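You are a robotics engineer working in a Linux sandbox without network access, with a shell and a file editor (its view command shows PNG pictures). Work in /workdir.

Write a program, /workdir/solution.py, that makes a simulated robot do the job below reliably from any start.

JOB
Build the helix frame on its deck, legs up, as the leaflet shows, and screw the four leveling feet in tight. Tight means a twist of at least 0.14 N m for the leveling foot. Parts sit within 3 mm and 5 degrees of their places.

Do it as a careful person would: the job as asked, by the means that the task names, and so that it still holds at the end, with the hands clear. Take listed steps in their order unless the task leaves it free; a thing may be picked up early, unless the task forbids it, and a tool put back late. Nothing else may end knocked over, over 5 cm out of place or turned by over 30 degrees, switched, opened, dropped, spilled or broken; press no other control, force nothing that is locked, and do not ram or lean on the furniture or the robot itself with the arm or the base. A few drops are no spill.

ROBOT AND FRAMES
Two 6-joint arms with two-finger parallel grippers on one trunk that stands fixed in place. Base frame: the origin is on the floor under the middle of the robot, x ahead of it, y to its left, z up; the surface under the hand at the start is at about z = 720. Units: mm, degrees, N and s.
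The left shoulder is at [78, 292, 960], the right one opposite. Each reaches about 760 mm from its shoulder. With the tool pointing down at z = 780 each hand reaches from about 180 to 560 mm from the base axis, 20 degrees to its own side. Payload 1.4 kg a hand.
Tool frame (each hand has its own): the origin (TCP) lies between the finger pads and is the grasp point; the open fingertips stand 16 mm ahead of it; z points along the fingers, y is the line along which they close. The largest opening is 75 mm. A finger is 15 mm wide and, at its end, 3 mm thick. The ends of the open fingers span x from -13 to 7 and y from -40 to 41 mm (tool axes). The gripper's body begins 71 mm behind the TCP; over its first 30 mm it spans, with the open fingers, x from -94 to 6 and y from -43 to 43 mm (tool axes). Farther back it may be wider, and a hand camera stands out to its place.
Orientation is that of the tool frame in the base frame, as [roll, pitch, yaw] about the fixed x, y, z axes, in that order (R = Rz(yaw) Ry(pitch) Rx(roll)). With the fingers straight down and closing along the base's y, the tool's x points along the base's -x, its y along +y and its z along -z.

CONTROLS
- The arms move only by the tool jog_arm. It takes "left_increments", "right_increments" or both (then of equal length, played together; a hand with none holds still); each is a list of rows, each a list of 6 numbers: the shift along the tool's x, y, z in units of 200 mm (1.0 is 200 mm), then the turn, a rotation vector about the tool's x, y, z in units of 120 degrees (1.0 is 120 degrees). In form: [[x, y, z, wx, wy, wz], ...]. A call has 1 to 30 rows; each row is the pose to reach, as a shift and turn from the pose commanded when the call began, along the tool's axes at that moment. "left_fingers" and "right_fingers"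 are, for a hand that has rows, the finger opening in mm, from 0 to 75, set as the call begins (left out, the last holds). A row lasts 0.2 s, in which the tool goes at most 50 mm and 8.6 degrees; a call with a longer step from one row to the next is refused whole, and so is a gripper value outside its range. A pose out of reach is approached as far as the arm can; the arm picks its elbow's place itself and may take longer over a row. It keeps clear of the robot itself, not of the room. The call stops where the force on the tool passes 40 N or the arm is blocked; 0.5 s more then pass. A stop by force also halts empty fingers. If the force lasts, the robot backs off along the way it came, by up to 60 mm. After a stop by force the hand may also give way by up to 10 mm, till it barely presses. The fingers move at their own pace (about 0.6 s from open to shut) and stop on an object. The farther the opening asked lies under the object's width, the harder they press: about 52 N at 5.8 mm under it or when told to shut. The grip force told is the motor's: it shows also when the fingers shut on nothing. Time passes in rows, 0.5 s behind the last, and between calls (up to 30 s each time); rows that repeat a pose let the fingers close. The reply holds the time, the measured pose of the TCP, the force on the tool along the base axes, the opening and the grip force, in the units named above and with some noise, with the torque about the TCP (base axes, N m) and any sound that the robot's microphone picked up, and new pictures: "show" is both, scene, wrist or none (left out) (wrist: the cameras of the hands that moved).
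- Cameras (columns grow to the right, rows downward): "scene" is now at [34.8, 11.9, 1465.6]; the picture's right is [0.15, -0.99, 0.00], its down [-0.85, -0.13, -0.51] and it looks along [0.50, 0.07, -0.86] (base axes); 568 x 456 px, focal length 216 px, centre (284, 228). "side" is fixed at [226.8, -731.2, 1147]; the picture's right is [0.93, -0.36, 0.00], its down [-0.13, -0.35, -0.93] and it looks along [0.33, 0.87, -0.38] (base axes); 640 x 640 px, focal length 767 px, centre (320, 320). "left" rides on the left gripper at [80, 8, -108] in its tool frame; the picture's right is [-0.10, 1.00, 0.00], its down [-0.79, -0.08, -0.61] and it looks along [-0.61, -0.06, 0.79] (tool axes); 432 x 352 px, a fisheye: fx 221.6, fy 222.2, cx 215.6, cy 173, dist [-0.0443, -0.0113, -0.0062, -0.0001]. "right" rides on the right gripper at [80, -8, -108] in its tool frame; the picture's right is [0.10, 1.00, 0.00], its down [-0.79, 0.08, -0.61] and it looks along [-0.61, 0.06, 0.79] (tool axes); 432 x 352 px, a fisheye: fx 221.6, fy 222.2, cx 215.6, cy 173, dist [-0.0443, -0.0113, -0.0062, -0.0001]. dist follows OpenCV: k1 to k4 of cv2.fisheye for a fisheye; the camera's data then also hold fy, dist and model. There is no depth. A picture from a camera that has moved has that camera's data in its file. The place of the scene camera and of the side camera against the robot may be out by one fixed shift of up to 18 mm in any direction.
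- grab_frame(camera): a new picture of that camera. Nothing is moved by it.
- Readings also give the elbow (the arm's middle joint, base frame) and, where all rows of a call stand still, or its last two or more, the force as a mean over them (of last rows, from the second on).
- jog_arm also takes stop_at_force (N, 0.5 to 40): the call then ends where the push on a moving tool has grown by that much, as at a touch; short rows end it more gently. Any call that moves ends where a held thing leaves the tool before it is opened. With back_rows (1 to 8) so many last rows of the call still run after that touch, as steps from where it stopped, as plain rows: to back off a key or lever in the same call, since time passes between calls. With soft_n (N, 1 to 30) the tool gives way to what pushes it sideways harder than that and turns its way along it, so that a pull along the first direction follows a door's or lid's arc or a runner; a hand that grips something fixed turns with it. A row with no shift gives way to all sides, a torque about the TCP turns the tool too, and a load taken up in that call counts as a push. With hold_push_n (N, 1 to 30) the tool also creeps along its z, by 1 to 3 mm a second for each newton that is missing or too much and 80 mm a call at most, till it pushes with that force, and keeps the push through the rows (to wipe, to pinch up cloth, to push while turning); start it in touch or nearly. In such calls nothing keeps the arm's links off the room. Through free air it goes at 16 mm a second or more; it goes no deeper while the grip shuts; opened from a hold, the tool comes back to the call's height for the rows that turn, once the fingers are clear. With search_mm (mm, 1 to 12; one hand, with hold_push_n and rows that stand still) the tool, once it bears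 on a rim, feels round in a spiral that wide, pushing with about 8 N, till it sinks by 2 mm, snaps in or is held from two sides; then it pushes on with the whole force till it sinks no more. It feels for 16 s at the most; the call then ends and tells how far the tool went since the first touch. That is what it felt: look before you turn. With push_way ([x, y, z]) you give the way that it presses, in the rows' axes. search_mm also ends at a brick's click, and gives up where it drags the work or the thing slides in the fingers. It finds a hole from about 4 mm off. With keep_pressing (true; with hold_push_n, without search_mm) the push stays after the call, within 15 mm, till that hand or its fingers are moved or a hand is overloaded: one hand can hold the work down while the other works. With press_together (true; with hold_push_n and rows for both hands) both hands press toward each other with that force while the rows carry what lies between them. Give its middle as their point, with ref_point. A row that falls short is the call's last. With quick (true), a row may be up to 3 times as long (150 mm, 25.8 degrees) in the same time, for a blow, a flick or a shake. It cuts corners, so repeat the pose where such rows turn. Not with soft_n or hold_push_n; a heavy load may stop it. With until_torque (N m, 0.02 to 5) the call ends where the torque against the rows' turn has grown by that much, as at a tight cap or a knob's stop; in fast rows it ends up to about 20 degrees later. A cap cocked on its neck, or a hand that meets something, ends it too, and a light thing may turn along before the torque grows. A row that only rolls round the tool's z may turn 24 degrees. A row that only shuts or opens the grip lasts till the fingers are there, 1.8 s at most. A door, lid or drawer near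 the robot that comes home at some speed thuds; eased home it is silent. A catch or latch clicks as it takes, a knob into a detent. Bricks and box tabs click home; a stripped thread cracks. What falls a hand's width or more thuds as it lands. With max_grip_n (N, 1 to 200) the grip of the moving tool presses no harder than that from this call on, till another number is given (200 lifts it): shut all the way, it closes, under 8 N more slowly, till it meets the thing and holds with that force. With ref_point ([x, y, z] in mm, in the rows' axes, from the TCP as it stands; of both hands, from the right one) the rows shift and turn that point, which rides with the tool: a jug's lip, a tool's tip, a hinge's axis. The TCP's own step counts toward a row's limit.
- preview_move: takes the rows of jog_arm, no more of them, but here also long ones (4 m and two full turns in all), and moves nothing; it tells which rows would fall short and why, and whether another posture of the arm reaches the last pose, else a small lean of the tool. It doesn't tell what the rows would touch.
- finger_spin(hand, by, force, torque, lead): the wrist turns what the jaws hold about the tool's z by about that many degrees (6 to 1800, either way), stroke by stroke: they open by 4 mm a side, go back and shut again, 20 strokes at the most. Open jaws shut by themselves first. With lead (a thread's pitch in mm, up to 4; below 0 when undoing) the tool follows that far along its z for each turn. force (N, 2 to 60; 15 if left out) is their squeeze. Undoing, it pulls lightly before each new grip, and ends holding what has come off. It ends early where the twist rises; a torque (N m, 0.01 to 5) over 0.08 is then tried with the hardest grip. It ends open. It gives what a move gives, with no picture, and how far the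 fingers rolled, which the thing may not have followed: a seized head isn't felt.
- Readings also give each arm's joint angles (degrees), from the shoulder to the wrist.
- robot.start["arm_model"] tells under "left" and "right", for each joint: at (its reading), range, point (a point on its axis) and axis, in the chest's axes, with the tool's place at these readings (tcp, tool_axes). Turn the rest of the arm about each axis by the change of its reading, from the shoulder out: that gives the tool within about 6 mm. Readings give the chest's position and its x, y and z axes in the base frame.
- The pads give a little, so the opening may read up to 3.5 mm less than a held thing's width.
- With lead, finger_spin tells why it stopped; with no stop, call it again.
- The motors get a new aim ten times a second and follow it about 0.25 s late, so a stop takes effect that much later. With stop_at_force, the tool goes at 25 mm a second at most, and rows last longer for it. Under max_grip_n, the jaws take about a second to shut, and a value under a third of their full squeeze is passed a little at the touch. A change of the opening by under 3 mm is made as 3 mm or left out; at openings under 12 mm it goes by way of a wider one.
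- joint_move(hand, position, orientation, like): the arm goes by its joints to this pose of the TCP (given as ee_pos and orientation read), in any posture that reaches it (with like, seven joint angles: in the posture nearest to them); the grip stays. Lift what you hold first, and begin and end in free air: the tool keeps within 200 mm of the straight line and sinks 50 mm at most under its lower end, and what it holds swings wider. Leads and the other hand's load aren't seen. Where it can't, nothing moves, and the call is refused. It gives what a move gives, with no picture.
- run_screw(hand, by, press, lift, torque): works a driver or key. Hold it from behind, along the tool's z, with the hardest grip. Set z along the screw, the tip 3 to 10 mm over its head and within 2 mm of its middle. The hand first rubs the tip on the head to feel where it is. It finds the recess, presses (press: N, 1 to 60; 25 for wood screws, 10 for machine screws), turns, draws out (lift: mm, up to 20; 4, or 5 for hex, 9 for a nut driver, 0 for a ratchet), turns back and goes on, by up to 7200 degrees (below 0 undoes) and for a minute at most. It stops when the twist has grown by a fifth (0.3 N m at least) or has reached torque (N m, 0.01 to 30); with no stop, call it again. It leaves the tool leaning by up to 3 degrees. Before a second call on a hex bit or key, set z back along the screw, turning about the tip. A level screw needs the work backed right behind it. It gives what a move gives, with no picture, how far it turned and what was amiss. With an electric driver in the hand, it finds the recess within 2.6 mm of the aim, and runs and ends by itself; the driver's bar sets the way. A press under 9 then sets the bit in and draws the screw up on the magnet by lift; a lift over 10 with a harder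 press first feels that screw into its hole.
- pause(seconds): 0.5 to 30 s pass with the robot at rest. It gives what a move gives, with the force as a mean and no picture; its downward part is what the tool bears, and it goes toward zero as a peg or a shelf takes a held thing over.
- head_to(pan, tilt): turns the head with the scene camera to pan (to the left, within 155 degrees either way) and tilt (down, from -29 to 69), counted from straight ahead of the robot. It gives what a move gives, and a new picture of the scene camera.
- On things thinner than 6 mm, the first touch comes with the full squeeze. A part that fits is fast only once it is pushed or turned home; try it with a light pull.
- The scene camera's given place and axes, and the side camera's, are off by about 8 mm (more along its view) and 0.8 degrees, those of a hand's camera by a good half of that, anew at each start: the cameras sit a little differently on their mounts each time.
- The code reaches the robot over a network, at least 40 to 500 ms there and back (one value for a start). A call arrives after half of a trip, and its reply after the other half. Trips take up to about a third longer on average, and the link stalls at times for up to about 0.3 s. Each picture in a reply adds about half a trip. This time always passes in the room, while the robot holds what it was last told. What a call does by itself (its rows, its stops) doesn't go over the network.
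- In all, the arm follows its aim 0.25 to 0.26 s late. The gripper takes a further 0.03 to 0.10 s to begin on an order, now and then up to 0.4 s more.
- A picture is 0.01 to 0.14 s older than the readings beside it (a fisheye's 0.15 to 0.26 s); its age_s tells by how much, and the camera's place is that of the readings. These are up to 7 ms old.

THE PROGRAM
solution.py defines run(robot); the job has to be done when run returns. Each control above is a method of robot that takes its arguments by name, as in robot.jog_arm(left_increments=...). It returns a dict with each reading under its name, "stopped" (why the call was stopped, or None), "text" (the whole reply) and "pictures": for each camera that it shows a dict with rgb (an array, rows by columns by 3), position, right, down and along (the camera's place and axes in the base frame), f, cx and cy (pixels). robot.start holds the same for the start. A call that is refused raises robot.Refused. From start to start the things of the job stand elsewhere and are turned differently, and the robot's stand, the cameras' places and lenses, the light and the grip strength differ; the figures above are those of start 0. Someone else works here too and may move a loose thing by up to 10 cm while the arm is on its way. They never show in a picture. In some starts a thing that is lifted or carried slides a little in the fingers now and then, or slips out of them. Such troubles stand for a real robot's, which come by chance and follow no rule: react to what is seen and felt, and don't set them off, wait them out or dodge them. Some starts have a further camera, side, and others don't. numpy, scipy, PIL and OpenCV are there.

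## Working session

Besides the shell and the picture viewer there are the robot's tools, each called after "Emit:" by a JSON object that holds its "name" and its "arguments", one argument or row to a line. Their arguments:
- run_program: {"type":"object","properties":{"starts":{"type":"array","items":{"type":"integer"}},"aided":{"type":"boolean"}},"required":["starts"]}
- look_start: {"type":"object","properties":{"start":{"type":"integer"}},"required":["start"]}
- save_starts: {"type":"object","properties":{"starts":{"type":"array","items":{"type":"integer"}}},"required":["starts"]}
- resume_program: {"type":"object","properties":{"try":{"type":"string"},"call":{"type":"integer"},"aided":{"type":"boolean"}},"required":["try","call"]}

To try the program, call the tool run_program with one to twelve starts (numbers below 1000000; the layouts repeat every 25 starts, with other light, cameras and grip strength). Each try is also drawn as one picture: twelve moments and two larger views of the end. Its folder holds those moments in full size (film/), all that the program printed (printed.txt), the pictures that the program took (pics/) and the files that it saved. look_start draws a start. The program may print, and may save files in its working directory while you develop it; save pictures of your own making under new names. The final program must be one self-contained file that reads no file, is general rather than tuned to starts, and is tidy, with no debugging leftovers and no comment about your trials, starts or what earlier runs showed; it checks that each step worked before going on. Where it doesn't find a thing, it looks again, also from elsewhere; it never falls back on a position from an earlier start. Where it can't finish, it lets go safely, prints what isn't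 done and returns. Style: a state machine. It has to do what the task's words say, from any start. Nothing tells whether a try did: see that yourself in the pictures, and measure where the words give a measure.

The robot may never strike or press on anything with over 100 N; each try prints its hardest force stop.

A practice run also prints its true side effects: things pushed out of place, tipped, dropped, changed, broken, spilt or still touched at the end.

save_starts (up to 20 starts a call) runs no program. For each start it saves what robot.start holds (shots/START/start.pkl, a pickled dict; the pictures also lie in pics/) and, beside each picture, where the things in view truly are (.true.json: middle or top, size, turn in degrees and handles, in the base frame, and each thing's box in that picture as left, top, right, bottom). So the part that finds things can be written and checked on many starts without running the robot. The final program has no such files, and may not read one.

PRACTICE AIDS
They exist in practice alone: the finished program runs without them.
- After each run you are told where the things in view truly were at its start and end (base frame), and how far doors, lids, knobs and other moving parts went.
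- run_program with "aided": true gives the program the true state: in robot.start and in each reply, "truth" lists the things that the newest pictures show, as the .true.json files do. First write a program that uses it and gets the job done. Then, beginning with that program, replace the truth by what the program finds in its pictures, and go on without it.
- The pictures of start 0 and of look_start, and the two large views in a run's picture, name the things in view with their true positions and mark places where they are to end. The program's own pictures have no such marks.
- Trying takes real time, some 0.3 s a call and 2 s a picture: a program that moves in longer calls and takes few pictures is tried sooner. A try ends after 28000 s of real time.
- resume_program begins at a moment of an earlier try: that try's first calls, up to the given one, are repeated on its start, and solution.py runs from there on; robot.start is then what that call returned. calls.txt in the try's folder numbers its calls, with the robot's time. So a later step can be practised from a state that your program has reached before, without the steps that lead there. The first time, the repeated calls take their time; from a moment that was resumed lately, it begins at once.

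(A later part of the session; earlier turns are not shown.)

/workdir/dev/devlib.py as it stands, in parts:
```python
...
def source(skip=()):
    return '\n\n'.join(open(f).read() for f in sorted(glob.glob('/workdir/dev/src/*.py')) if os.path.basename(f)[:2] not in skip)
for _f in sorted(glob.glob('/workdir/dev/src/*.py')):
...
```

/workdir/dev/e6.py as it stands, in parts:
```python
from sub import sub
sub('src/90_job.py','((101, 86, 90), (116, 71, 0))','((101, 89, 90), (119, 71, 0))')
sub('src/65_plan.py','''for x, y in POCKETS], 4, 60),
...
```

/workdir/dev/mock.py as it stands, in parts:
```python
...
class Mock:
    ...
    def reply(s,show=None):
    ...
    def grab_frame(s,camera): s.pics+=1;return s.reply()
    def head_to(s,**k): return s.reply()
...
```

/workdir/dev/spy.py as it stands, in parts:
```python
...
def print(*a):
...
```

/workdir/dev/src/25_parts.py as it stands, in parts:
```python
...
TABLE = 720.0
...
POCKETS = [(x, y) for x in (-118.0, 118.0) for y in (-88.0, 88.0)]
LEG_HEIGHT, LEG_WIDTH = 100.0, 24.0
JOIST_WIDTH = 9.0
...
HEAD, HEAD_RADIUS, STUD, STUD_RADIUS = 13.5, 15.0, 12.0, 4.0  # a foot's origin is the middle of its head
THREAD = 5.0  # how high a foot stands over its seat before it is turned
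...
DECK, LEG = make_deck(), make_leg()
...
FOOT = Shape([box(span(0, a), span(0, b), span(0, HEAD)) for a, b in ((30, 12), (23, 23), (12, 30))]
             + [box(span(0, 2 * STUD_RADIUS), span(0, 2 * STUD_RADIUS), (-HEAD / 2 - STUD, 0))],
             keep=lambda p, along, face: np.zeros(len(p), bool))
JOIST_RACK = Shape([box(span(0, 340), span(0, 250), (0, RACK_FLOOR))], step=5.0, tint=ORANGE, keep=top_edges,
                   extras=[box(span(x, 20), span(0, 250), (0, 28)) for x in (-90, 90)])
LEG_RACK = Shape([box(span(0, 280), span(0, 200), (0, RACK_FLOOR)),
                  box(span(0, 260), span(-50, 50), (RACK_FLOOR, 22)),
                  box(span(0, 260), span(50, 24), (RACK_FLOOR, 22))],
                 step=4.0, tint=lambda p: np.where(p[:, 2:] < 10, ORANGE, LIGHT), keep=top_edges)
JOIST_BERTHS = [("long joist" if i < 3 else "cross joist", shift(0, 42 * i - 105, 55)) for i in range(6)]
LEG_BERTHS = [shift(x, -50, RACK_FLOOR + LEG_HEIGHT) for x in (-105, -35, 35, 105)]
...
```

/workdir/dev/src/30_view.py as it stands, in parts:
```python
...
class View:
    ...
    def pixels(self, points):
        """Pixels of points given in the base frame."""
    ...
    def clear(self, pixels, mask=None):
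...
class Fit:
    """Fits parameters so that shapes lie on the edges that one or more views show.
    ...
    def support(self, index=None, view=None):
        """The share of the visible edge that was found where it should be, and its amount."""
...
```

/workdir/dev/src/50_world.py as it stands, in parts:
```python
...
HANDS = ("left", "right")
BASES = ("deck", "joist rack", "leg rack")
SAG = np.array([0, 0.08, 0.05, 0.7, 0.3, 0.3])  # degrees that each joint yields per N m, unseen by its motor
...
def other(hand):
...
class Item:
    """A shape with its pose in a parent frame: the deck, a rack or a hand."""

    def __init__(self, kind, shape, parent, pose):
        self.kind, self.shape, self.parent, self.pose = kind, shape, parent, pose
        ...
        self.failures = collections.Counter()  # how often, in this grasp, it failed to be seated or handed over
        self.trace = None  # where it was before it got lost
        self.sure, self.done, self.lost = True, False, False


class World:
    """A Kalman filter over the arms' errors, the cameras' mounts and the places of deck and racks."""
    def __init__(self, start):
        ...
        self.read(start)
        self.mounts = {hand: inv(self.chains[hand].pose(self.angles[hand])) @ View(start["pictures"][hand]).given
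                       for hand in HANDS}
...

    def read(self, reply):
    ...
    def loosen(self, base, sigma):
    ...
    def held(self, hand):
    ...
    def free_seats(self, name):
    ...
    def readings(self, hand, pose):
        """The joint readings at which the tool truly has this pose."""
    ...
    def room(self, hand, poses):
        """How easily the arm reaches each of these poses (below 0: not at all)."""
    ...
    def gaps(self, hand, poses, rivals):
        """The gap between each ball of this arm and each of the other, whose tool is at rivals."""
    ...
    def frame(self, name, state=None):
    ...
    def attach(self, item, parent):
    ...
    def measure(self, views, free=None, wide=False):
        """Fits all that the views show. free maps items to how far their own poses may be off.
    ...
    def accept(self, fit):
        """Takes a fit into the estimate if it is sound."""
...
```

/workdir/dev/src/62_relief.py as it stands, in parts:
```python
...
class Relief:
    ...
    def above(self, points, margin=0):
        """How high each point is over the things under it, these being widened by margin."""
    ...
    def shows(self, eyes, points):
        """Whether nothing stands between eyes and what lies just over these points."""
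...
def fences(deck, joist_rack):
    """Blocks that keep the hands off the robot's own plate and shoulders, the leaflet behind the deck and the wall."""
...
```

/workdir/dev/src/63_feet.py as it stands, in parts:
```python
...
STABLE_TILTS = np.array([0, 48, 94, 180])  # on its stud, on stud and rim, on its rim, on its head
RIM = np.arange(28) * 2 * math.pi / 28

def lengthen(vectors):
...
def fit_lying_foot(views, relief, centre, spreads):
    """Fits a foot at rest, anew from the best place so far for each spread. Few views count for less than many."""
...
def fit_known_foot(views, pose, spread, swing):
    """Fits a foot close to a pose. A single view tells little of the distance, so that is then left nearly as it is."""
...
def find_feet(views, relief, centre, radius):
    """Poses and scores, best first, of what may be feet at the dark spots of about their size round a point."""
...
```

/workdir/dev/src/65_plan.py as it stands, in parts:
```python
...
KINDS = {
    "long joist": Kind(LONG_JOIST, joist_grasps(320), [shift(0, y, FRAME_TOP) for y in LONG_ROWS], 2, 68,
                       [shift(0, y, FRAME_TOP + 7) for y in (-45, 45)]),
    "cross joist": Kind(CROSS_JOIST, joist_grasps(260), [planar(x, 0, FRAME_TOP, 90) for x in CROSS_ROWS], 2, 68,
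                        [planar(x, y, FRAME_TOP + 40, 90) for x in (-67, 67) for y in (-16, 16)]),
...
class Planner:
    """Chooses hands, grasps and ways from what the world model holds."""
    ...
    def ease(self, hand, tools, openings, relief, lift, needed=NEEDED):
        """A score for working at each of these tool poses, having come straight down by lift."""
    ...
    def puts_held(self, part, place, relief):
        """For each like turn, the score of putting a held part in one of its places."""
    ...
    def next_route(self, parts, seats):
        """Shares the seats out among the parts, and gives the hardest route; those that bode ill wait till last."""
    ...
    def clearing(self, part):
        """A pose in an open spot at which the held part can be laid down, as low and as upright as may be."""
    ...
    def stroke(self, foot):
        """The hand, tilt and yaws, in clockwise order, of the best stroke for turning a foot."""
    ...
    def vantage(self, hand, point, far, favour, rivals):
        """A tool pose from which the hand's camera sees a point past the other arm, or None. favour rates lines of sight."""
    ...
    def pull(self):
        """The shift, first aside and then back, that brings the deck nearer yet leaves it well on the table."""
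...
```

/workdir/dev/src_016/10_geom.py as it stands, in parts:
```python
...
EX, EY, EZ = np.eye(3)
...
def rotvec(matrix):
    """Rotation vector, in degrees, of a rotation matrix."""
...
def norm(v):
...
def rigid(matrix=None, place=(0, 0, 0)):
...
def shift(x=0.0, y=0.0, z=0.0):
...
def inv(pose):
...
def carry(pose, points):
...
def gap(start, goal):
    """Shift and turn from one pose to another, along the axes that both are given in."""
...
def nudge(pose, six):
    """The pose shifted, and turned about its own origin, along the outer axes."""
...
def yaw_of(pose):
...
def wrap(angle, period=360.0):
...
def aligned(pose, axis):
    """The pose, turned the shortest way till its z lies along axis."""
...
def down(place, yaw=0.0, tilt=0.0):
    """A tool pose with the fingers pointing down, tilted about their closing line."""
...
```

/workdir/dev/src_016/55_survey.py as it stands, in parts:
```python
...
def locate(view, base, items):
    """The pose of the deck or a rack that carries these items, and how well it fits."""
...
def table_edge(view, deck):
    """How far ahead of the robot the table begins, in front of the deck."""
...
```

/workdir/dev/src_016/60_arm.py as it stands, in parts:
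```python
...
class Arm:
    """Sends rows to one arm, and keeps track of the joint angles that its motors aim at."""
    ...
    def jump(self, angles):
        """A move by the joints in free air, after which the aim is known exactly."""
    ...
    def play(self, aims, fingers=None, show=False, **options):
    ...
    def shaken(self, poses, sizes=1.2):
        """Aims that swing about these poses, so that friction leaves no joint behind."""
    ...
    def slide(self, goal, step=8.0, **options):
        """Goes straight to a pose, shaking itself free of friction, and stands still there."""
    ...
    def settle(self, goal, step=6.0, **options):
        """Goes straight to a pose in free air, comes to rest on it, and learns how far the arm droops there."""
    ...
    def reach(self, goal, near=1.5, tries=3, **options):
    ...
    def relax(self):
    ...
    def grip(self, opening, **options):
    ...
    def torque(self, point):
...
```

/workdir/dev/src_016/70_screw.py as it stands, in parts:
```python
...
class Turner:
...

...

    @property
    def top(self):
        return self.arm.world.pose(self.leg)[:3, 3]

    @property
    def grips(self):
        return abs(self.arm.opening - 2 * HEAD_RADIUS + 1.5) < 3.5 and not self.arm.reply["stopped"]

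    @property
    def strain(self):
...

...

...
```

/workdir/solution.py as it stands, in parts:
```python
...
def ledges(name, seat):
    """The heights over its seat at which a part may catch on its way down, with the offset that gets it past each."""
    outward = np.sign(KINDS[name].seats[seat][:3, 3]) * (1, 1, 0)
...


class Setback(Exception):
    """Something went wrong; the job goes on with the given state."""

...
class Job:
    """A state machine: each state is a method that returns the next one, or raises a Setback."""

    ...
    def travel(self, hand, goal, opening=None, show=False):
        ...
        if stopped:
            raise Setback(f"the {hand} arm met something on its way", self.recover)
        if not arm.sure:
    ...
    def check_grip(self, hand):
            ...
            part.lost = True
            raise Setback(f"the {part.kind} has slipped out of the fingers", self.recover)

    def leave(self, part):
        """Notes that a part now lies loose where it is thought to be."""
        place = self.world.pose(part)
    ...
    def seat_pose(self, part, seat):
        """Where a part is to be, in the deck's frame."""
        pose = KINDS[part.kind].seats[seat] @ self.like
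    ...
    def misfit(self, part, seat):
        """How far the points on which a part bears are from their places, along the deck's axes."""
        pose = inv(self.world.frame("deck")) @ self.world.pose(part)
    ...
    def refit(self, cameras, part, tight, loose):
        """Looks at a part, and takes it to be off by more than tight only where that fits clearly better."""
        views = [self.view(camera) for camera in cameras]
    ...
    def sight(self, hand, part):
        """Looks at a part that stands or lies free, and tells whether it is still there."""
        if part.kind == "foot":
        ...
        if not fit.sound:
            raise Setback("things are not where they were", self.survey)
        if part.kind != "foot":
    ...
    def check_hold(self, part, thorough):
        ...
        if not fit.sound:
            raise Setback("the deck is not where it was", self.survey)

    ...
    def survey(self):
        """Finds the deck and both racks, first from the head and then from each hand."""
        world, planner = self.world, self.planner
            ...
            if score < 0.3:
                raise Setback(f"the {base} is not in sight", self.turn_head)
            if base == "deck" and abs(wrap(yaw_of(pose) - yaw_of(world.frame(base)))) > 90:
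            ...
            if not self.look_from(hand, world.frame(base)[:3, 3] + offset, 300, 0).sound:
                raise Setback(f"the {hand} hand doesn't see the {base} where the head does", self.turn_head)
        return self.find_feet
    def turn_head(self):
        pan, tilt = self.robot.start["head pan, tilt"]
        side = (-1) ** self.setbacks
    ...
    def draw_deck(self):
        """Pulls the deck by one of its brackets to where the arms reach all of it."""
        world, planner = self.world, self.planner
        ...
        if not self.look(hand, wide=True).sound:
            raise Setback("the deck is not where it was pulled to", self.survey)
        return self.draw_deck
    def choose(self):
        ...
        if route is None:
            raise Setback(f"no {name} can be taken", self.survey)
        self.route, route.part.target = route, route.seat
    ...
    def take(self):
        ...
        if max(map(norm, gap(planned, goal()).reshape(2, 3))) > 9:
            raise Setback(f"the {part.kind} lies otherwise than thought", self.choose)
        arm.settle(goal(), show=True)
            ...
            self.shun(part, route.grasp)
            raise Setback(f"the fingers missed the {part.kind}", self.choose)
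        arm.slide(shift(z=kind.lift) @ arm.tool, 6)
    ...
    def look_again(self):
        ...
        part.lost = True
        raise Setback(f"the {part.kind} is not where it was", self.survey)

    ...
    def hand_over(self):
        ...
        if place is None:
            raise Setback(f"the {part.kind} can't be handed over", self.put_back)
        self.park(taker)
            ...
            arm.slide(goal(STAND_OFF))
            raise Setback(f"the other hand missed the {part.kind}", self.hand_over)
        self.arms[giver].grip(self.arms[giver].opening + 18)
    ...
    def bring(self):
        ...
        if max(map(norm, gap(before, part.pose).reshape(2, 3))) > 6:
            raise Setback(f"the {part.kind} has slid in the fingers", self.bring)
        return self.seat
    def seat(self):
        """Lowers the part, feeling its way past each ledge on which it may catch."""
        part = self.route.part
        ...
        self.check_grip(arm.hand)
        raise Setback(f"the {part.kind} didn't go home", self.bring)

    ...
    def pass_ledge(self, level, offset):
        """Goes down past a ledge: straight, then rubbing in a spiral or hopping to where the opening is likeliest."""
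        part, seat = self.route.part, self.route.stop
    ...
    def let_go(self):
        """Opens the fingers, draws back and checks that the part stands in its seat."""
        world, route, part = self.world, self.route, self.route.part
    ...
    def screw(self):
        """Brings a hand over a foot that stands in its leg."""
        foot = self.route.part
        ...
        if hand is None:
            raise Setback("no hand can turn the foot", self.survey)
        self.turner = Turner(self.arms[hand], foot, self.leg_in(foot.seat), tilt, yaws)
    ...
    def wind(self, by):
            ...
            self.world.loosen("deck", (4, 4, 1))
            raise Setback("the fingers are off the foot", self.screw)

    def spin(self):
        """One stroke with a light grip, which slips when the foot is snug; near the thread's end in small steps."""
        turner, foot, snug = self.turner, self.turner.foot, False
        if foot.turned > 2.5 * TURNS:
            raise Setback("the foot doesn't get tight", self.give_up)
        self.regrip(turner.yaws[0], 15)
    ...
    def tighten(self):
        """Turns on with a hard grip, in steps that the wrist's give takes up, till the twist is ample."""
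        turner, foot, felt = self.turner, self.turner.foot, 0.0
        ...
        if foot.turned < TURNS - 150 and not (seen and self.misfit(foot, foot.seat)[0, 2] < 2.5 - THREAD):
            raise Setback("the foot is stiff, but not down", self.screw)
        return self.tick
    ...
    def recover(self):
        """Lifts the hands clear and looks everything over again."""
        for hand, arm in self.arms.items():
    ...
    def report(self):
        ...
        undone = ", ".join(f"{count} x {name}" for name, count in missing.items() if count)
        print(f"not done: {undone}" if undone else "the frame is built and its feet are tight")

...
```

```bash
cd /workdir/dev && cat > src/90_job.py <<'E'
# ---------------------------------------------------------------- the job

PARKS = {"left": [down((270, 310, 980)), down((230, 385, 1080))], "right": [down((270, -390, 980)), down((230, -470, 1080))]}
IN_BERTH = {"long joist": (3, 0.6, 0.3, 0.5, 0.1, 0.3), "cross joist": (3, 0.6, 0.3, 0.5, 0.1, 0.3),
            "leg": (1.5, 1.5, 0.3, 1, 1, 1.5)}
IN_SEAT = {"long joist": (0.3, 0.3, 0.2, 0.3, 0.1, 0.1), "cross joist": (0.3, 0.3, 0.2, 0.3, 0.1, 0.1),
           "leg": (0.8, 0.8, 0.3, 0.6, 0.6, 1)}
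ASTRAY = (3, 3, 6, 2, 2, 2)
BEARINGS = {"long joist": [(-60, 0, -47), (60, 0, -47)], "cross joist": [(-105, 0, -40), (105, 0, -40)],
            "leg": [(0, 0, -LEG_HEIGHT)], "foot": [(0, 0, -HEAD / 2 - STUD)]}
PROBES = np.array([(x, y, 0) for x in np.arange(-5, 5.1, 0.5) for y in np.arange(-5, 5.1, 0.5)])
PATIENCE = 18  # setbacks with one part after which the job is given up


def ledges(name, seat):
    """The heights over its seat at which a part may catch on its way down, with the offset that gets it past each."""
    outward = np.sign(KINDS[name].seats[seat][:3, 3]) * (1, 1, 0)
    if name == "long joist":
        return [(32, 3.5 * outward)] * bool(outward.any()) + [(7, 0 * outward)]
    if name == "cross joist":
        return [(40, 0.7 * outward), (32, 0.7 * outward), (20, 0 * outward)]
    if name == "leg":
        return [(40, -2.5 * outward), (32, 1.0 * outward)]
    return [(7, 0 * outward)]


def change(before, after):
    """The greater of the shift in mm and the turn in degrees between two poses."""
    return max(map(norm, gap(before, after).reshape(2, 3)))


class Setback(Exception):
    """Something went wrong; the job goes on with the given state."""

    def __init__(self, trouble, state):
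        super().__init__(trouble)
        self.state = state


class Job:
    """A state machine: each state is a method that returns the next one, or raises a Setback."""

    def __init__(self, robot):
        self.robot, self.world = robot, World(robot.start)
        self.planner = Planner(self.world)
        self.arms = {hand: Arm(robot, self.world, hand) for hand in HANDS}
        self.part = self.route = self.turner = None
        self.eyes = []  # the hands whose cameras are on the work
        self.blanks = []  # poses at which something only looked like a missing part
        self.tries = self.pulls = 0
        self.world.items = [
            Item("deck", DECK, "deck", np.eye(4)), Item("rack", JOIST_RACK, "joist rack", np.eye(4)),
            Item("rack", LEG_RACK, "leg rack", np.eye(4)), *(Item("leg", LEG, "leg rack", berth) for berth in LEG_BERTHS),
            *(Item(name, KINDS[name].shape, "joist rack", berth) for name, berth in JOIST_BERTHS),
            *(Item("foot", FOOT, "leg rack", shift(0, 60, 15), lost=True) for _ in POCKETS)]

    def run(self):
        state, ends = self.begin, iter((self.give_up, self.finish))
        while state:
            try:
                state = state()
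            except Exception as trouble:
                print(trouble)
                self.tries += 1
                state = getattr(trouble, "state", self.recover) if self.tries < PATIENCE else next(ends, self.report)

    # ------------------------------------------------------------ moving and holding

    def travel(self, hand, goal, opening=None, show=False):
        arm = self.arms[hand]
        stops = [stop + arm.droop for stop in self.planner.way(hand, goal, opening or arm.opening)]
        stopped = arm.play([*np.repeat(stops, 2, axis=0), stops[-1]], fingers=opening, show=show)["stopped"]
        self.check_grip(hand)
        if stopped:
            raise Setback(f"the {hand} arm met something on its way", self.recover)
        if not arm.sure:
            arm.jump(stops[-1])

    def park(self, hand, rival=None):
        """Takes a hand aside, to where it leaves room for the other hand at the pose rival."""
        rival = self.world.tool(other(hand)) if rival is None else rival
        goal = max(PARKS[hand], key=lambda pose: min(self.world.gaps(hand, pose, rival).min(), APART + 20))
        if change(self.arms[hand].tool, goal) > 30:
            self.travel(hand, goal)

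    def approach(self, hand, goal, opening=None):
        self.park(other(hand), goal)
        self.travel(hand, goal, opening, True)
        self.eyes = [hand]

    def clasp(self, hand, grasp):
        """Shuts the fingers on the part, and tells whether they hold it."""
        arm, part, kind = self.arms[hand], self.part, KINDS[self.part.kind]
        arm.grip(0, max_grip_n=45 if part.kind == "foot" else 200)
        if not (-3.5 < arm.opening - kind.widths[grasp] < 2.5 if kind.widths[grasp] else arm.opening > 5):
            return False
        self.world.attach(part, hand)
        off = inv(kind.grasps[grasp]) @ inv(part.pose)
        part.pose = inv(kind.grasps[grasp] @ twist(np.r_[off[:3, 3], rotvec(off[:3, :3])] * (1, 0, 1, 0, 1, 0)))
        part.seat, part.width, part.failures = None, arm.opening, collections.Counter()
        return True

    def check_grip(self, hand):
        part = self.world.held(hand)
        if part and abs(self.arms[hand].opening - part.width) > 3.5:
            self.lose(part)
            raise Setback(f"the {part.kind} has slipped out of the fingers", self.recover)

    def leave(self, part):
        """Notes that a part now lies loose where it is thought to be."""
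        place = self.world.pose(part)
        self.world.attach(part, min(BASES, key=lambda base: norm(gap(self.world.frame(base), place)[:3])))
        part.seat, part.shunned, part.failures = None, 0.0, collections.Counter()

    def lose(self, part):
        self.leave(part)
        part.lost, part.searches = True, 0

    def put(self, pose):
        """Lowers the held part to a pose, lets go and draws back."""
        part = self.part
        arm = self.arms[part.parent]
        arm.settle(pose @ inv(part.pose), 4)
        arm.grip(part.width + 14)
        self.leave(part)
        arm.slide(shift(z=KINDS[part.kind].lift) @ arm.tool)

    def leg_in(self, seat):
        return next(leg for leg in self.world.parts("leg") if leg.seat == seat)

    def seat_pose(self, part, place):
        """Where a part is to be, in the deck's frame."""
        pose = KINDS[part.kind].places[place] @ part.like
        if part.kind == "foot":
            pose[:2, 3] = self.leg_in(place).pose[:2, 3]
        return pose

    def misfit(self, part, seat):
        """How far the points on which a part bears are from their places, along the deck's axes."""
        pose = inv(self.world.frame("deck")) @ self.world.pose(part)
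        return carry(pose, BEARINGS[part.kind]) - carry(self.seat_pose(part, seat), BEARINGS[part.kind])

    def is_seated(self, part):
        return part.seat is not None and (part.turned > 0 or abs(self.misfit(part, part.seat)).max() < 4)

    # ------------------------------------------------------------ looking

    def view(self, camera):
        pictures = (self.arms[camera].reply.pop("pictures", None) if camera in HANDS else None) or {}
        return self.world.view({"pictures": pictures} if camera in pictures else self.robot.grab_frame(camera=camera), camera)

    def look(self, hands, free=None, wide=False):
        views = [self.view(hand) for hand in hands]
        fit = self.world.measure(views, free, wide)
        return self.world.accept(fit if fit.sound or wide else self.world.measure(views, free, True))

    def look_at(self, point, far, views=(), hand=None):
        """Looks at a point from another side than these views do."""
        hand = hand or HANDS[int(point[1] < 60)]
        earlier = lengthen(np.array([-EZ, *(view.pose[:3, 3] - point for view in views)]))

        def favour(sights):
            return 0.25 * np.degrees(np.arccos((sights @ earlier.T).max(1).clip(0.77, 1)))

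        self.park(other(hand))
        goal = self.planner.vantage(hand, point, far, favour, [self.world.tool(other(hand))])
        self.approach(hand, self.arms[hand].tool if goal is None else goal, None if self.world.held(hand) else 75)
        return self.look([hand], wide=True)

    def watch(self):
        """Has the free hand look from the side at the part that the other is about to lower."""
        part, kind = self.part, KINDS[self.part.kind]
        tool, hand = self.arms[part.parent].tool, other(part.parent)
        point = carry(self.world.pose(part), part.shape.skin.mean(0)) - kind.lift / 2 * EZ
        goal = self.planner.vantage(hand, point, 190 if part.kind == "foot" else 260, lambda sights: 16 * abs(sights @ tool[:3, 1]),
                                    [tool, shift(z=-kind.lift) @ tool, shift(z=-kind.lift / 2) @ tool])
        if goal is not None:
            self.travel(hand, goal, 75, True)
            self.eyes += [hand] * bool(self.look([hand], wide=True).sound)

    def refit(self, part, tight, loose, starts=()):
        """Looks at a part, and takes it to be off by more than tight only where that fits clearly better."""
        world, views, before = self.world, [self.view(hand) for hand in self.eyes], part.pose
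        fit = world.measure(views, {part: tight})
        for count, part.pose in enumerate([before, *starts]):
            if not fit.sound or fit.share[part] < 0.6 or count == 0 and len(views) > 1:
                rival = world.measure(views, {part: loose}, True)
                if rival.sound and (not fit.sound or rival.amount[part] > 1.04 * fit.amount[part] + 4):
                    fit = rival
        part.pose = before
        return world.accept(fit)

    def move(self, part, pose):
        """Gives a part a new pose; a foot keeps its turn about its own axis."""
        if part.kind == "foot":
            pose = rigid(aligned(self.world.pose(part), pose[:3, 2])[:3, :3], pose[:3, 3])
        part.pose = inv(self.world.frame(part.parent)) @ pose

    def refit_foot(self, foot, views, *doubts):
        """Fits a foot with each of these doubts of place and axis, and tells whether it is there."""
        best = None, 0.45
        for spread, swing in doubts:
            found = fit_known_foot(views, self.world.pose(foot), spread, swing)
            if found[1] > best[1] + 0.1:
                best = found
        if best[0] is not None:
            self.move(foot, best[0])
        return best[0] is not None

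    def sight(self, part):
        """Looks at a part that stands or lies free, and tells whether it is still there."""
        if part.kind == "foot":
            fit = self.look(self.eyes)
        else:
            fit = self.refit(part, (IN_BERTH if part.seat is None else IN_SEAT)[part.kind], ASTRAY)
        if not fit.sound:
            raise Setback("things are not where they were", self.survey)
        if part.kind == "foot":
            return self.refit_foot(part, fit.views, (1.0, 1.0), (2.5, 3.0 * len(fit.views)))
        return fit.share[part] > 0.45

    def check_hold(self, thorough):
        """Measures how the part lies in the fingers. Returns the fit, and whether the part was seen."""
        part = self.part
        if part.kind == "foot":
            fit = self.look(self.eyes, {self.leg_in(self.route.stop): IN_SEAT["leg"]})
            return fit, self.refit_foot(part, fit.views, *[(1.0, 2.5), (4.0, 12.0)][:1 + thorough])
        across = abs(part.pose[1, :3])
        slid = np.r_[(0.4 if part.kind == "leg" else 1, 0.4, 0.8) * (1 - across), 0.5 * across]
        if thorough:
            fit = self.refit(part, 0.25 + slid, 0.25 + 8 * slid, [turn(y=pivot) @ part.pose for pivot in (12, -12, 25, -25)])
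        else:
            fit = self.look(self.eyes, {part: 0.25 + slid})
        return fit, fit.share[part] > 0.4

    def check_work(self, thorough):
        """Measures how the part lies in the fingers, and where the deck is."""
        if not self.check_hold(thorough)[0].sound:
            raise Setback("the deck is not where it was", self.survey)

    def sweep(self, centre, radius):
        """Views that show each spot of the table round a point from several sides."""
        relief = self.planner.relief()
        spots = SPOTS - relief.above(SPOTS)[:, None] * EZ
        spots = spots[(np.linalg.norm((spots - centre)[:, :2], axis=1) < radius) & (spots[:, 2] < TABLE + 60)
                      & (spots[:, 0] > self.planner.edge) & (spots[:, 0] < 720) & (abs(spots[:, 1]) < 640)]
        nearness = np.exp(-distance.cdist(spots, spots, "sqeuclidean") / 2 / 70 ** 2)
        wanted, views = np.full(len(spots), 3), []
        while len(views) < radius / 40 and wanted.sum() > 0.15 * len(spots):
            at = (nearness @ wanted ** 2).argmax()
            views += self.look_at(spots[at] + 12 * EZ, 270, views).views
            view, eye = views[-1], views[-1].pose[:3, 3]
            seen = view.clear(view.pixels(spots), view.open) & relief.shows(eye, spots) & (np.linalg.norm(spots - eye, axis=1) < 380)
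            wanted = np.maximum(wanted - (seen | (nearness[at] > 0.7)), 0)
        return views

    def examine(self, part, pose):
        """Takes three close looks, and tells whether the part lies near this pose."""
        views = []
        for _ in range(3):
            views += self.look_at(carry(pose, part.shape.skin.mean(0)), 170 if part.kind == "foot" else 240, views).views
        if part.kind != "foot":
            pose, score = fit_wood(self.world, part, views, pose, ASTRAY)
        elif part.seat is None:
            pose, score = fit_lying_foot(views, self.planner.relief([part]), pose[:3, 3], (10, 5, 2.5))
        else:
            pose, score = fit_known_foot(views, pose, 3.0, 8.0)
        if score > LIKELY:
            self.move(part, pose)
        return score > LIKELY

    def find(self, name):
        """Looks over the table, more widely each time, round where a missing part was last thought to be."""
        world = self.world
        missing = [part for part in world.parts(name) if part.lost]
        first = min(missing, key=lambda part: part.searches)
        centre, radius = carry(world.pose(first), first.shape.skin.mean(0)), min(190 + 80 * first.searches, 430)
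        for part in missing:
            part.searches += norm(gap(world.pose(part), world.pose(first))[:3]) < 100
        views, relief, doubtful = self.sweep(centre, radius), self.planner.relief(), 0
        found = find_feet(views, relief, centre, radius) if name == "foot" else find_wood(world, first, views, relief, centre, radius)
        for pose, score in found:
            rivals = [world.pose(foot) for foot in world.parts("foot") if not foot.lost] + self.blanks * bool(score < SURE)
            if not missing or score < POSSIBLE or doubtful > 3 or any(norm(gap(pose, rival)[:2]) < 22 for rival in rivals):
                continue
            part = min(missing, key=lambda part: norm(gap(world.pose(part), pose)[:3]))
            if score > SURE:
                self.move(part, pose)
            elif not self.examine(part, pose):
                self.blanks, doubtful = self.blanks + [pose], doubtful + 1
                continue
            part.lost, part.sure = False, True
            missing.remove(part)

    # ------------------------------------------------------------ finding things

    def begin(self):
        for hand, arm in self.arms.items():
            arm.jump(self.world.readings(hand, PARKS[hand][0]))
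        return self.survey

    def survey(self):
        """Finds the deck and both racks, first from the head and then from each hand."""
        world, planner = self.world, self.planner
        for hand in HANDS:
            self.park(hand)
        view = self.view("scene")
        for base in BASES:
            items = [item for item in world.items if item.parent == base and not item.lost and item.kind != "foot"]
            pose, score = locate(view, base, items)
            if score < 0.3 and planner.edge is None:
                raise Setback(f"the {base} is not in sight", self.turn_head)
            if base == "deck" and abs(wrap(yaw_of(pose) - yaw_of(world.frame(base)))) > 90:
                pose = pose @ turn(z=180)
            world.place(base, pose if score > 0.3 else world.frame(base), (14, 14, 2))
        world.accept(world.measure([view]))
        if planner.edge is None:
            planner.edge = table_edge(view, world.frame("deck"))
        planner.fences = fences(world.frame("deck"), world.frame("joist rack")) if not self.pulls else planner.fences
        for hand, base, offset in (("left", "deck", (-40, 110, 20)), ("left", "joist rack", (-40, -60, 40)),
                                   ("right", "deck", (-40, -130, 20))):
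            if not self.look_at(world.frame(base)[:3, 3] + offset, 300, hand=hand).sound:
                raise Setback(f"the {hand} hand doesn't see the {base} where the head does", self.turn_head)
        return self.choose if self.part else self.take_stock

    def turn_head(self):
        pan, tilt = self.robot.start["head pan, tilt"]
        side = (-1) ** int(self.tries)
        self.world.read(self.robot.head_to(pan=pan + 12 * side, tilt=min(tilt + 5 * side, 68)))
        return self.survey

    def take_stock(self):
        if any(foot.lost for foot in self.world.parts("foot")):
            self.find("foot")
        return self.draw_deck

    def search(self):
        self.find(self.part.kind)
        return self.choose

    def study(self):
        """Makes sure of a part whose pose is in doubt."""
        part = self.part
        part.sure = self.examine(part, self.world.pose(part))
        if not part.sure:
            self.lose(part)
            raise Setback(f"the {part.kind} is not where it was", self.choose)
        return self.choose

    # ------------------------------------------------------------ building

    def draw_deck(self):
        """Pulls the deck by one of its brackets to where the arms reach all of it."""
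        world, planner = self.world, self.planner
        way, relief = planner.pull(), planner.relief()
        if norm(way) < 25 + 10 * self.pulls or self.pulls > 2:
            return self.choose
        grasps = np.array([down((i * x, j * y, 38), yaw + flip, tilt) for i in (1, -1) for j in (1, -1)
                           for x, y, yaw in ((101, 89, 90), (119, 71, 0)) for flip in (0, 180) for tilt in range(-20, 41, 10)])
        tools, beyond = world.frame("deck") @ grasps, way + np.clip(way / 2, -5, 5)
        scores = {hand: np.minimum(planner.ease(hand, tools, 28, relief, 50), world.room(hand, shift(*beyond) @ tools))
                  - 0.02 * tools[:, 0, 3] + 8 * -tools[:, 2, 2] for hand in HANDS}
        hand = max(HANDS, key=lambda side: scores[side].max())
        arm, grasp = self.arms[hand], grasps[scores[hand].argmax()]
        self.approach(hand, shift(z=50) @ world.frame("deck") @ grasp, 28)
        if not self.look([hand], wide=True).sound:
            raise Setback("the deck is not where it was", self.survey)
        self.pulls += 1
        arm.settle(world.frame("deck") @ grasp)
        arm.grip(0, max_grip_n=200)
        if abs(arm.opening - JOIST_WIDTH) < 3:
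            start, hold = arm.tool, inv(arm.tool) @ world.frame("deck")
            lever = (start[:3, 3] - world.frame("deck")[:3, 3])[1]
            aside = shift(y=beyond[1]) @ start
            line = arm.line(aside, 4) + arm.line(nudge(start, np.r_[beyond, 0, 0, -0.022 * lever]), 5, aside)
            arm.play(arm.shaken(line, 1.0))
            arm.relax()
            world.place("deck", arm.tool @ hold, (5, 5, 1.5))
        arm.grip(28)
        arm.slide(shift(z=70) @ arm.tool, show=True)
        if not self.look([hand], wide=True).sound:
            raise Setback("the deck is not where it was pulled to", self.survey)
        return self.draw_deck

    def choose(self):
        """Decides what comes next, in the leaflet's order."""
        world = self.world
        self.tries += 0.25
        name = next((name for name in KINDS if world.free_seats(name)), None)
        if name is None or self.tries > PATIENCE:
            return self.give_up if name else self.finish
        parts, seats = [part for part in world.parts(name) if not part.done], world.free_seats(name)
        missing, known = [part for part in parts if part.lost], [part for part in parts if not part.lost]
        for self.part in known:
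            if not self.part.sure:
                return self.study
            if self.is_seated(self.part) and self.part.seat == self.part.target:
                return self.screw if name == "foot" else self.tick
        begun = [part for part in known if part.target in seats
                 and (name != "foot" or part.parent in HANDS or part.seat is not None)]
        route = None
        if begun:
            route = self.planner.next_route(begun[:1], [begun[0].target])
        elif known and all(part.searches > 1 for part in missing):
            route = self.planner.next_route(known, seats)
        if route:
            self.route, self.part, route.part.target = route, route.part, route.seat
            return self.carry_on if route.part.parent in HANDS else self.take
        if any(part.searches < 5 for part in missing):
            return self.search if (setattr(self, "part", missing[0]) or True) else None
        for part in known:
            part.sure = False
        self.tries += 4
        raise Setback(f"no {name} can be taken", self.survey)

    def take(self):
        world, route, part = self.world, self.route, self.part
        arm, kind = self.arms[route.hand], KINDS[part.kind]

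        def goal():
            return world.pose(part) @ kind.grasps[route.grasp]

        planned = goal()
        self.approach(arm.hand, shift(z=kind.lift) @ planned, kind.openings[route.grasp])
        if not self.sight(part) or change(planned, goal()) > 9:
            raise self.miss(f"the {part.kind} lies otherwise than thought")
        arm.settle(goal(), show=True)
        self.look(self.eyes, {} if part.kind == "foot" else {part: np.array(IN_BERTH[part.kind]) / 2})
        off = norm(gap(arm.tool, goal())[:3])
        if off > 1.8 and arm.reach(goal(), 2.5, 2) > 4.5 or not self.clasp(arm.hand, route.grasp):
            arm.grip(kind.openings[route.grasp])
            arm.slide(shift(z=kind.lift) @ arm.tool)
            raise self.miss(f"the fingers missed the {part.kind}")
        arm.slide(shift(z=kind.lift) @ arm.tool, 6)
        self.check_grip(arm.hand)
        return self.carry_on if route.stop is None else self.choose

    def miss(self, trouble):
        """The setback of a failed take: the part is to be looked at again, and taken in another way."""
        part, grasps = self.part, KINDS[self.part.kind].grasps
        unlike = np.linalg.norm((grasps - grasps[self.route.grasp]) * (2, 2, 2, 0.04), axis=(1, 2))
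        part.sure, part.shunned = False, part.shunned + 6 * np.exp(-unlike ** 2 / 2)
        return Setback(trouble, self.choose)

    def carry_on(self):
        return self.lay_down if self.route.stop is None else self.hand_over if self.route.passed else self.bring

    def lay_down(self):
        """Lays the held part down in an open spot."""
        part, pose = self.part, self.planner.clearing(self.part)
        self.approach(part.parent, shift(z=KINDS[part.kind].lift) @ pose @ inv(part.pose))
        self.look(self.eyes)
        self.put(pose)
        part.sure = False
        return self.choose

    def hand_over(self):
        """Passes the held part to the other hand."""
        world, part, kind = self.world, self.part, KINDS[self.part.kind]
        giver, taker = self.arms[part.parent], self.arms[other(part.parent)]
        meeting, grasp = self.planner.meeting(part, self.route.stop)
        part.failures[True] += 1
        if meeting is None:
            raise Setback(f"the {part.kind} can't be handed over", self.choose)

        def goal(back):
            return world.pose(part) @ kind.grasps[grasp] @ shift(z=-back)

        def break_off(trouble):
            taker.slide(taker.tool @ shift(z=-STAND_OFF - carry(inv(goal(0)), taker.tool[:3, 3])[2]))
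            self.check_grip(giver.hand)
            return Setback(trouble, self.choose)

        self.park(taker.hand, meeting)
        self.travel(giver.hand, meeting)
        giver.settle(meeting)
        self.check_grip(giver.hand)
        planned, opening = goal(0), kind.openings[grasp] + 6
        self.travel(taker.hand, goal(STAND_OFF), opening, True)
        self.eyes = [taker.hand] + [giver.hand] * (part.kind != "foot")
        for back, doubt in ((28, 2.5), (0, 1.0)):
            world.loosen((taker.hand, "play"), doubt * np.array([1, 1, 1, 0.2, 0.2, 0.2]))
            if not self.check_hold(True)[1] or change(planned, goal(0)) > 20 or world.room(taker.hand, goal(0)) < 0:
                raise break_off(f"the other hand doesn't see the {part.kind} where it should be")
            taker.reach(goal(back), 2.5, 2, show=back > 0)
        if not self.clasp(taker.hand, grasp):
            taker.grip(opening)
            raise break_off(f"the other hand missed the {part.kind}")
        giver.grip(giver.opening + PARTING + 1)
        giver.slide(giver.tool @ shift(z=-STAND_OFF))
        self.check_grip(taker.hand)
        self.park(giver.hand)
        return self.choose

    def bring(self):
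        """Carries the part to just over its stop, and measures how it lies in the fingers."""
        part, kind, stop = self.part, KINDS[self.part.kind], self.route.stop
        part.like, before = kind.turns[self.planner.puts_held(part, stop, self.planner.relief()).argmax()], part.pose
        self.approach(part.parent, self.over_seat(np.zeros(3), kind.lift))
        self.watch()
        self.check_work(True)
        if change(before, part.pose) > 6:
            raise Setback(f"the {part.kind} has slid in the fingers", self.choose)
        if stop < len(kind.seats):
            return self.seat
        self.put(shift(z=-1.5) @ self.world.frame("deck") @ self.seat_pose(part, stop))
        return self.choose

    def seat(self):
        """Lowers the part, feeling its way past each ledge on which it may catch."""
        part = self.part
        arm, steps = self.arms[part.parent], ledges(part.kind, self.route.stop)
        arm.reach(self.over_seat(steps[0][1], steps[0][0] + 10), 2.5, 2, show=True)
        self.check_work(False)
        home = all(self.pass_ledge(level, offset) for level, offset in steps)
        if home:
            self.shake(arm.line(self.over_seat(np.zeros(3), -6), 2.5))
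        self.world.loosen("deck", (1.5, 1.5, 0.4))
        self.check_hold(part.kind == "foot")
        if home and self.height() < max(3.5, 0.4 * steps[-1][0]):
            return self.let_go
        arm.slide(shift(z=KINDS[part.kind].lift - self.height()) @ arm.tool, 4)
        self.check_grip(arm.hand)
        part.failures[False] += 1
        raise Setback(f"the {part.kind} didn't go home", self.choose)

    def over_seat(self, offset, height, yaw=0.0):
        """The tool's pose at which the held part is this far beside and above its stop."""
        place = shift(*offset + height * EZ) @ self.seat_pose(self.part, self.route.stop) @ turn(z=yaw)
        return self.world.frame("deck") @ place @ inv(self.part.pose)

    def height(self):
        return self.misfit(self.part, self.route.stop)[:, 2].max()

    def shake(self, poses):
        arm = self.arms[self.part.parent]
        poses = poses + poses[-1:] * (len(poses) % 2)
        arm.play(arm.shaken(poses + poses[-1:], [1.6] * len(poses) + [0]))
        self.check_grip(arm.hand)

    def pass_ledge(self, level, offset):
        """Goes down past a ledge: straight, then rubbing in a spiral or hopping to where the opening is likeliest."""
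        part, seat = self.part, self.route.stop
        arm = self.arms[part.parent]
        if self.height() > level + 12:
            arm.reach(self.over_seat(offset, level + 9), 2.5, 2, show=True)
            self.look([arm.hand])
        if self.height() > level - 4:
            self.shake([self.over_seat(offset, h) for h in np.arange(min(self.height(), level + 5), level - 8.1, -1.1)])
        chances = np.exp(-(PROBES ** 2).sum(1) / 6)
        aim = bias = np.zeros(3)
        for attempt in range(8):
            top = self.height()
            if top < level - 3.5:
                return True
            if attempt % 3 == 0 and part.kind != "foot":
                turns = zip(np.linspace(2, 5, 23), np.arange(23) * 0.8 + attempt)
                self.shake([self.over_seat(offset + radius * np.array([math.cos(a), math.sin(a), 0]), top - 3.5, 0.6 * math.sin(2.3 * a))
                            for radius, a in turns] + [self.over_seat(offset, h) for h in np.linspace(top - 4, level - 8, 5)])
                continue
            landed = self.misfit(part, seat).mean(0) * (1, 1, 0) - offset
            chances = chances * (1 - 0.7 * np.exp(-((PROBES - landed) ** 2).sum(1) / 2.5))
            bias, aim = np.clip(bias + 0.3 * (aim - landed), -3, 3), PROBES[chances.argmax()]
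            arm.settle(self.over_seat(offset + aim + bias, top + 5), show=attempt % 3 == 1)
            if attempt % 3 == 1:
                self.world.loosen("deck", (1.5, 1.5, 0.4))
                self.check_work(False)
            self.shake([self.over_seat(offset + aim + bias, h) for h in np.arange(top + 4, level - 7.1, -1.1)])
        return self.height() < level - 3.5

    def let_go(self):
        """Opens the fingers, draws back and checks that the part stands in its seat."""
        part, kind, seat = self.part, KINDS[self.part.kind], self.route.stop
        arm = self.arms[part.parent]
        arm.relax()
        arm.grip(part.width + 16)
        self.leave(part)
        part.parent, part.pose, part.seat, part.shape, part.sure = "deck", self.seat_pose(part, seat), seat, kind.shape, False
        arm.slide(shift(z=kind.lift) @ arm.tool, show=True)
        self.world.loosen("deck", (1, 1, 0.3))
        part.sure = self.sight(part) and self.is_seated(part)
        return self.choose

    def tick(self):
        part = self.part
        if part.kind.endswith("joist"):
            part.pose = self.seat_pose(part, part.seat)
        part.done, self.tries = True, 0
        print(f"{part.kind} {part.seat + 1} is in place")
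        return self.choose

    # ------------------------------------------------------------ screwing

    def screw(self):
        """Brings a hand over a foot that stands in its leg."""
        foot = self.part
        foot.pose = self.seat_pose(foot, foot.seat)
        hand, tilt, yaws = self.planner.stroke(foot)
        if hand is None:
            raise Setback("no hand can turn the foot", self.survey)
        self.turner = Turner(self.arms[hand], foot, self.leg_in(foot.seat), tilt, yaws)
        self.approach(hand, self.turner.tool(40), 50)
        if not self.look(self.eyes, {self.turner.leg: IN_SEAT["leg"]}).sound:
            raise Setback("the deck is not where it was", self.survey)
        self.arms[hand].settle(self.turner.tool(6))
        return self.spin

    def regrip(self, yaw, force):
        turner, arm = self.turner, self.turner.arm
        turner.go_back(yaw)
        self.world.loosen("deck", (1, 1, 0.3))
        self.look(self.eyes, {turner.leg: np.array(IN_SEAT["leg"]) / 2})
        if norm(gap(arm.tool, turner.tool())[:3]) > 2:
            arm.reach(turner.tool(), 2, 2)
        arm.grip(0, max_grip_n=force)
        self.wind(0)

    def wind(self, by):
        turner = self.turner
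        if by:
            turner.turn(by)
        if not turner.grips:
            turner.release()
            turner.arm.slide(shift(z=45) @ turner.arm.tool)
            self.world.loosen("deck", (4, 4, 1))
            turner.foot.sure = False
            raise Setback("the fingers are off the foot", self.choose)

    def spin(self):
        """One stroke with a light grip, which slips when the foot is snug; near the thread's end in small steps."""
        turner, foot, snug = self.turner, self.part, False
        if foot.turned > 2.5 * TURNS:
            raise Setback("the foot doesn't get tight", self.give_up)
        self.regrip(turner.yaws[0], 15)
        while turner.yaw > turner.yaws[-1] + 6 and not snug:
            by = min(np.clip(TURNS - 100 - foot.turned, 12, 120), turner.yaw - turner.yaws[-1])
            self.wind(by)
            snug = turner.strain > 0.11 + 0.003 * turner.tilt
            turner.idling += [turner.twist] * bool(not snug and foot.turned < TURNS - 60)
        turner.release()
        return self.tighten if snug or foot.turned > TURNS + 60 else self.spin

    def tighten(self):
        """Turns on with a hard grip, in steps that the wrist's give takes up, till the twist is ample."""
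        turner, foot, felt = self.turner, self.part, 0.0
        self.regrip(turner.yaws[len(turner.yaws) // 4], 55)
        last, floor = max(turner.yaw - 40, turner.yaws[-1]), 0.15 + 0.002 * turner.tilt
        while turner.yaw > last and felt < 0.45:
            self.wind(2.5)
            felt = felt + turner.strain - floor if turner.strain > floor else 0.0
        turner.release()
        if felt < 0.45:
            return self.spin
        turner.arm.slide(shift(z=45) @ turner.arm.tool, show=True)
        foot.pose = shift(z=-THREAD) @ self.seat_pose(foot, foot.seat)
        self.world.loosen("deck", (3, 3, 1))
        if not (self.sight(foot) and foot.turned > TURNS - 150):
            if not self.examine(foot, self.world.pose(foot)):
                foot.sure = False
                raise Setback("the foot is not in its leg", self.choose)
            if self.misfit(foot, foot.seat)[0, 2] > 2.0 - THREAD:
                raise Setback("the foot is stiff, but not down", self.screw)
        return self.tick

    # ------------------------------------------------------------ mishaps and the end

    def recover(self):
        """Lifts the hands clear and looks everything over again."""
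        for hand, arm in self.arms.items():
            if arm.tool[2, 3] < 930:
                arm.slide(shift(z=50) @ arm.tool, fingers=None if self.world.held(hand) else max(arm.opening, 30))
        return self.survey

    def give_up(self):
        if any(self.world.held(hand) for hand in HANDS):
            self.lay_down()
        return self.finish

    def finish(self):
        for hand in HANDS:
            self.park(hand)
        return self.report

    def report(self):
        undone = ", ".join(f"{len(seats)} x {name}" for name in KINDS if (seats := self.world.free_seats(name)))
        print(f"not done: {undone}" if undone else "the frame is built and its feet are tight")


def run(robot):
    Job(robot).run()
E
python3 - <<'E'
def sub(path,a,b,count=1):
    path='/workdir/dev/src/'+path;s=open(path).read(); assert s.count(a)>=1,(path,a); open(path,'w').write(s.replace(a,b,count))
sub('90_job.py','''            return self.search if (setattr(self, "part", missing[0]) or True) else None
''','''            self.part = missing[0]
            return self.search
''')
sub('50_world.py','def __init__(self, kind, shape, parent, pose):','def __init__(self, kind, shape, parent, pose, lost=False):')
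sub('50_world.py','''        self.trace = None  # where it was before it got lost
        self.sure, self.done, self.lost = True, False, False
''','''        self.searches = 0  # how often it has been searched for since it got lost
        self.sure, self.done, self.lost = True, False, lost
''')
sub('70_screw.py','''    @property
    def strain(self):
        """The twist, in N m, beyond what the wrist and the thread take while the foot runs freely."""
        return self.arm.torque(self.top) - np.median(self.idling)
''','''    @property
    def twist(self):
        return self.arm.torque(self.top)

    @property
    def strain(self):
        """The twist, in N m, beyond what the wrist and the thread take while the foot runs freely."""
        return self.twist - np.median(self.idling)
''')
sub('63_feet.py','''RIM = np.arange(28)''','''POSSIBLE, LIKELY, SURE = 0.55, 0.74, 0.86  # scores of a part that is sought
RIM = np.arange(28)''')
open('/workdir/dev/src/64_wood.py','w').write('''# ---------------------------------------------------------------- finding a stray joist or leg

def fit_wood(world, part, views, pose, sigma):
    """The pose near the given one at which a joist or leg best fits these views, and its score."""
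    eyes = [inv(view.pose) for view in views]
    others = [(item.shape, world.pose(item)) for item in world.items if item is not part and not item.lost]

    def layout(x):
        return [[(part.shape, eye @ pose @ twist(x), 1.0), *((shape, eye @ place, 0.0) for shape, place in others)] for eye in eyes]

    fit = Fit(views, layout, sigma).search(reach=16)
    share, amount = fit.support()
    return pose @ twist(fit.x), 1.5 * share * min(1.0, amount / 60)


def find_wood(world, part, views, relief, centre, radius):
    return []
''')
E
python3 --version; grep -n "Python\|python" /workdir/runs/016_start75/printed.txt | head -2; ls /workdir/runs/016_start75
```

```text
Python 3.13.15
calls.txt
film
film.png
log.txt
obs.stream
pics
printed.txt
rec.pkl
solution.py
```

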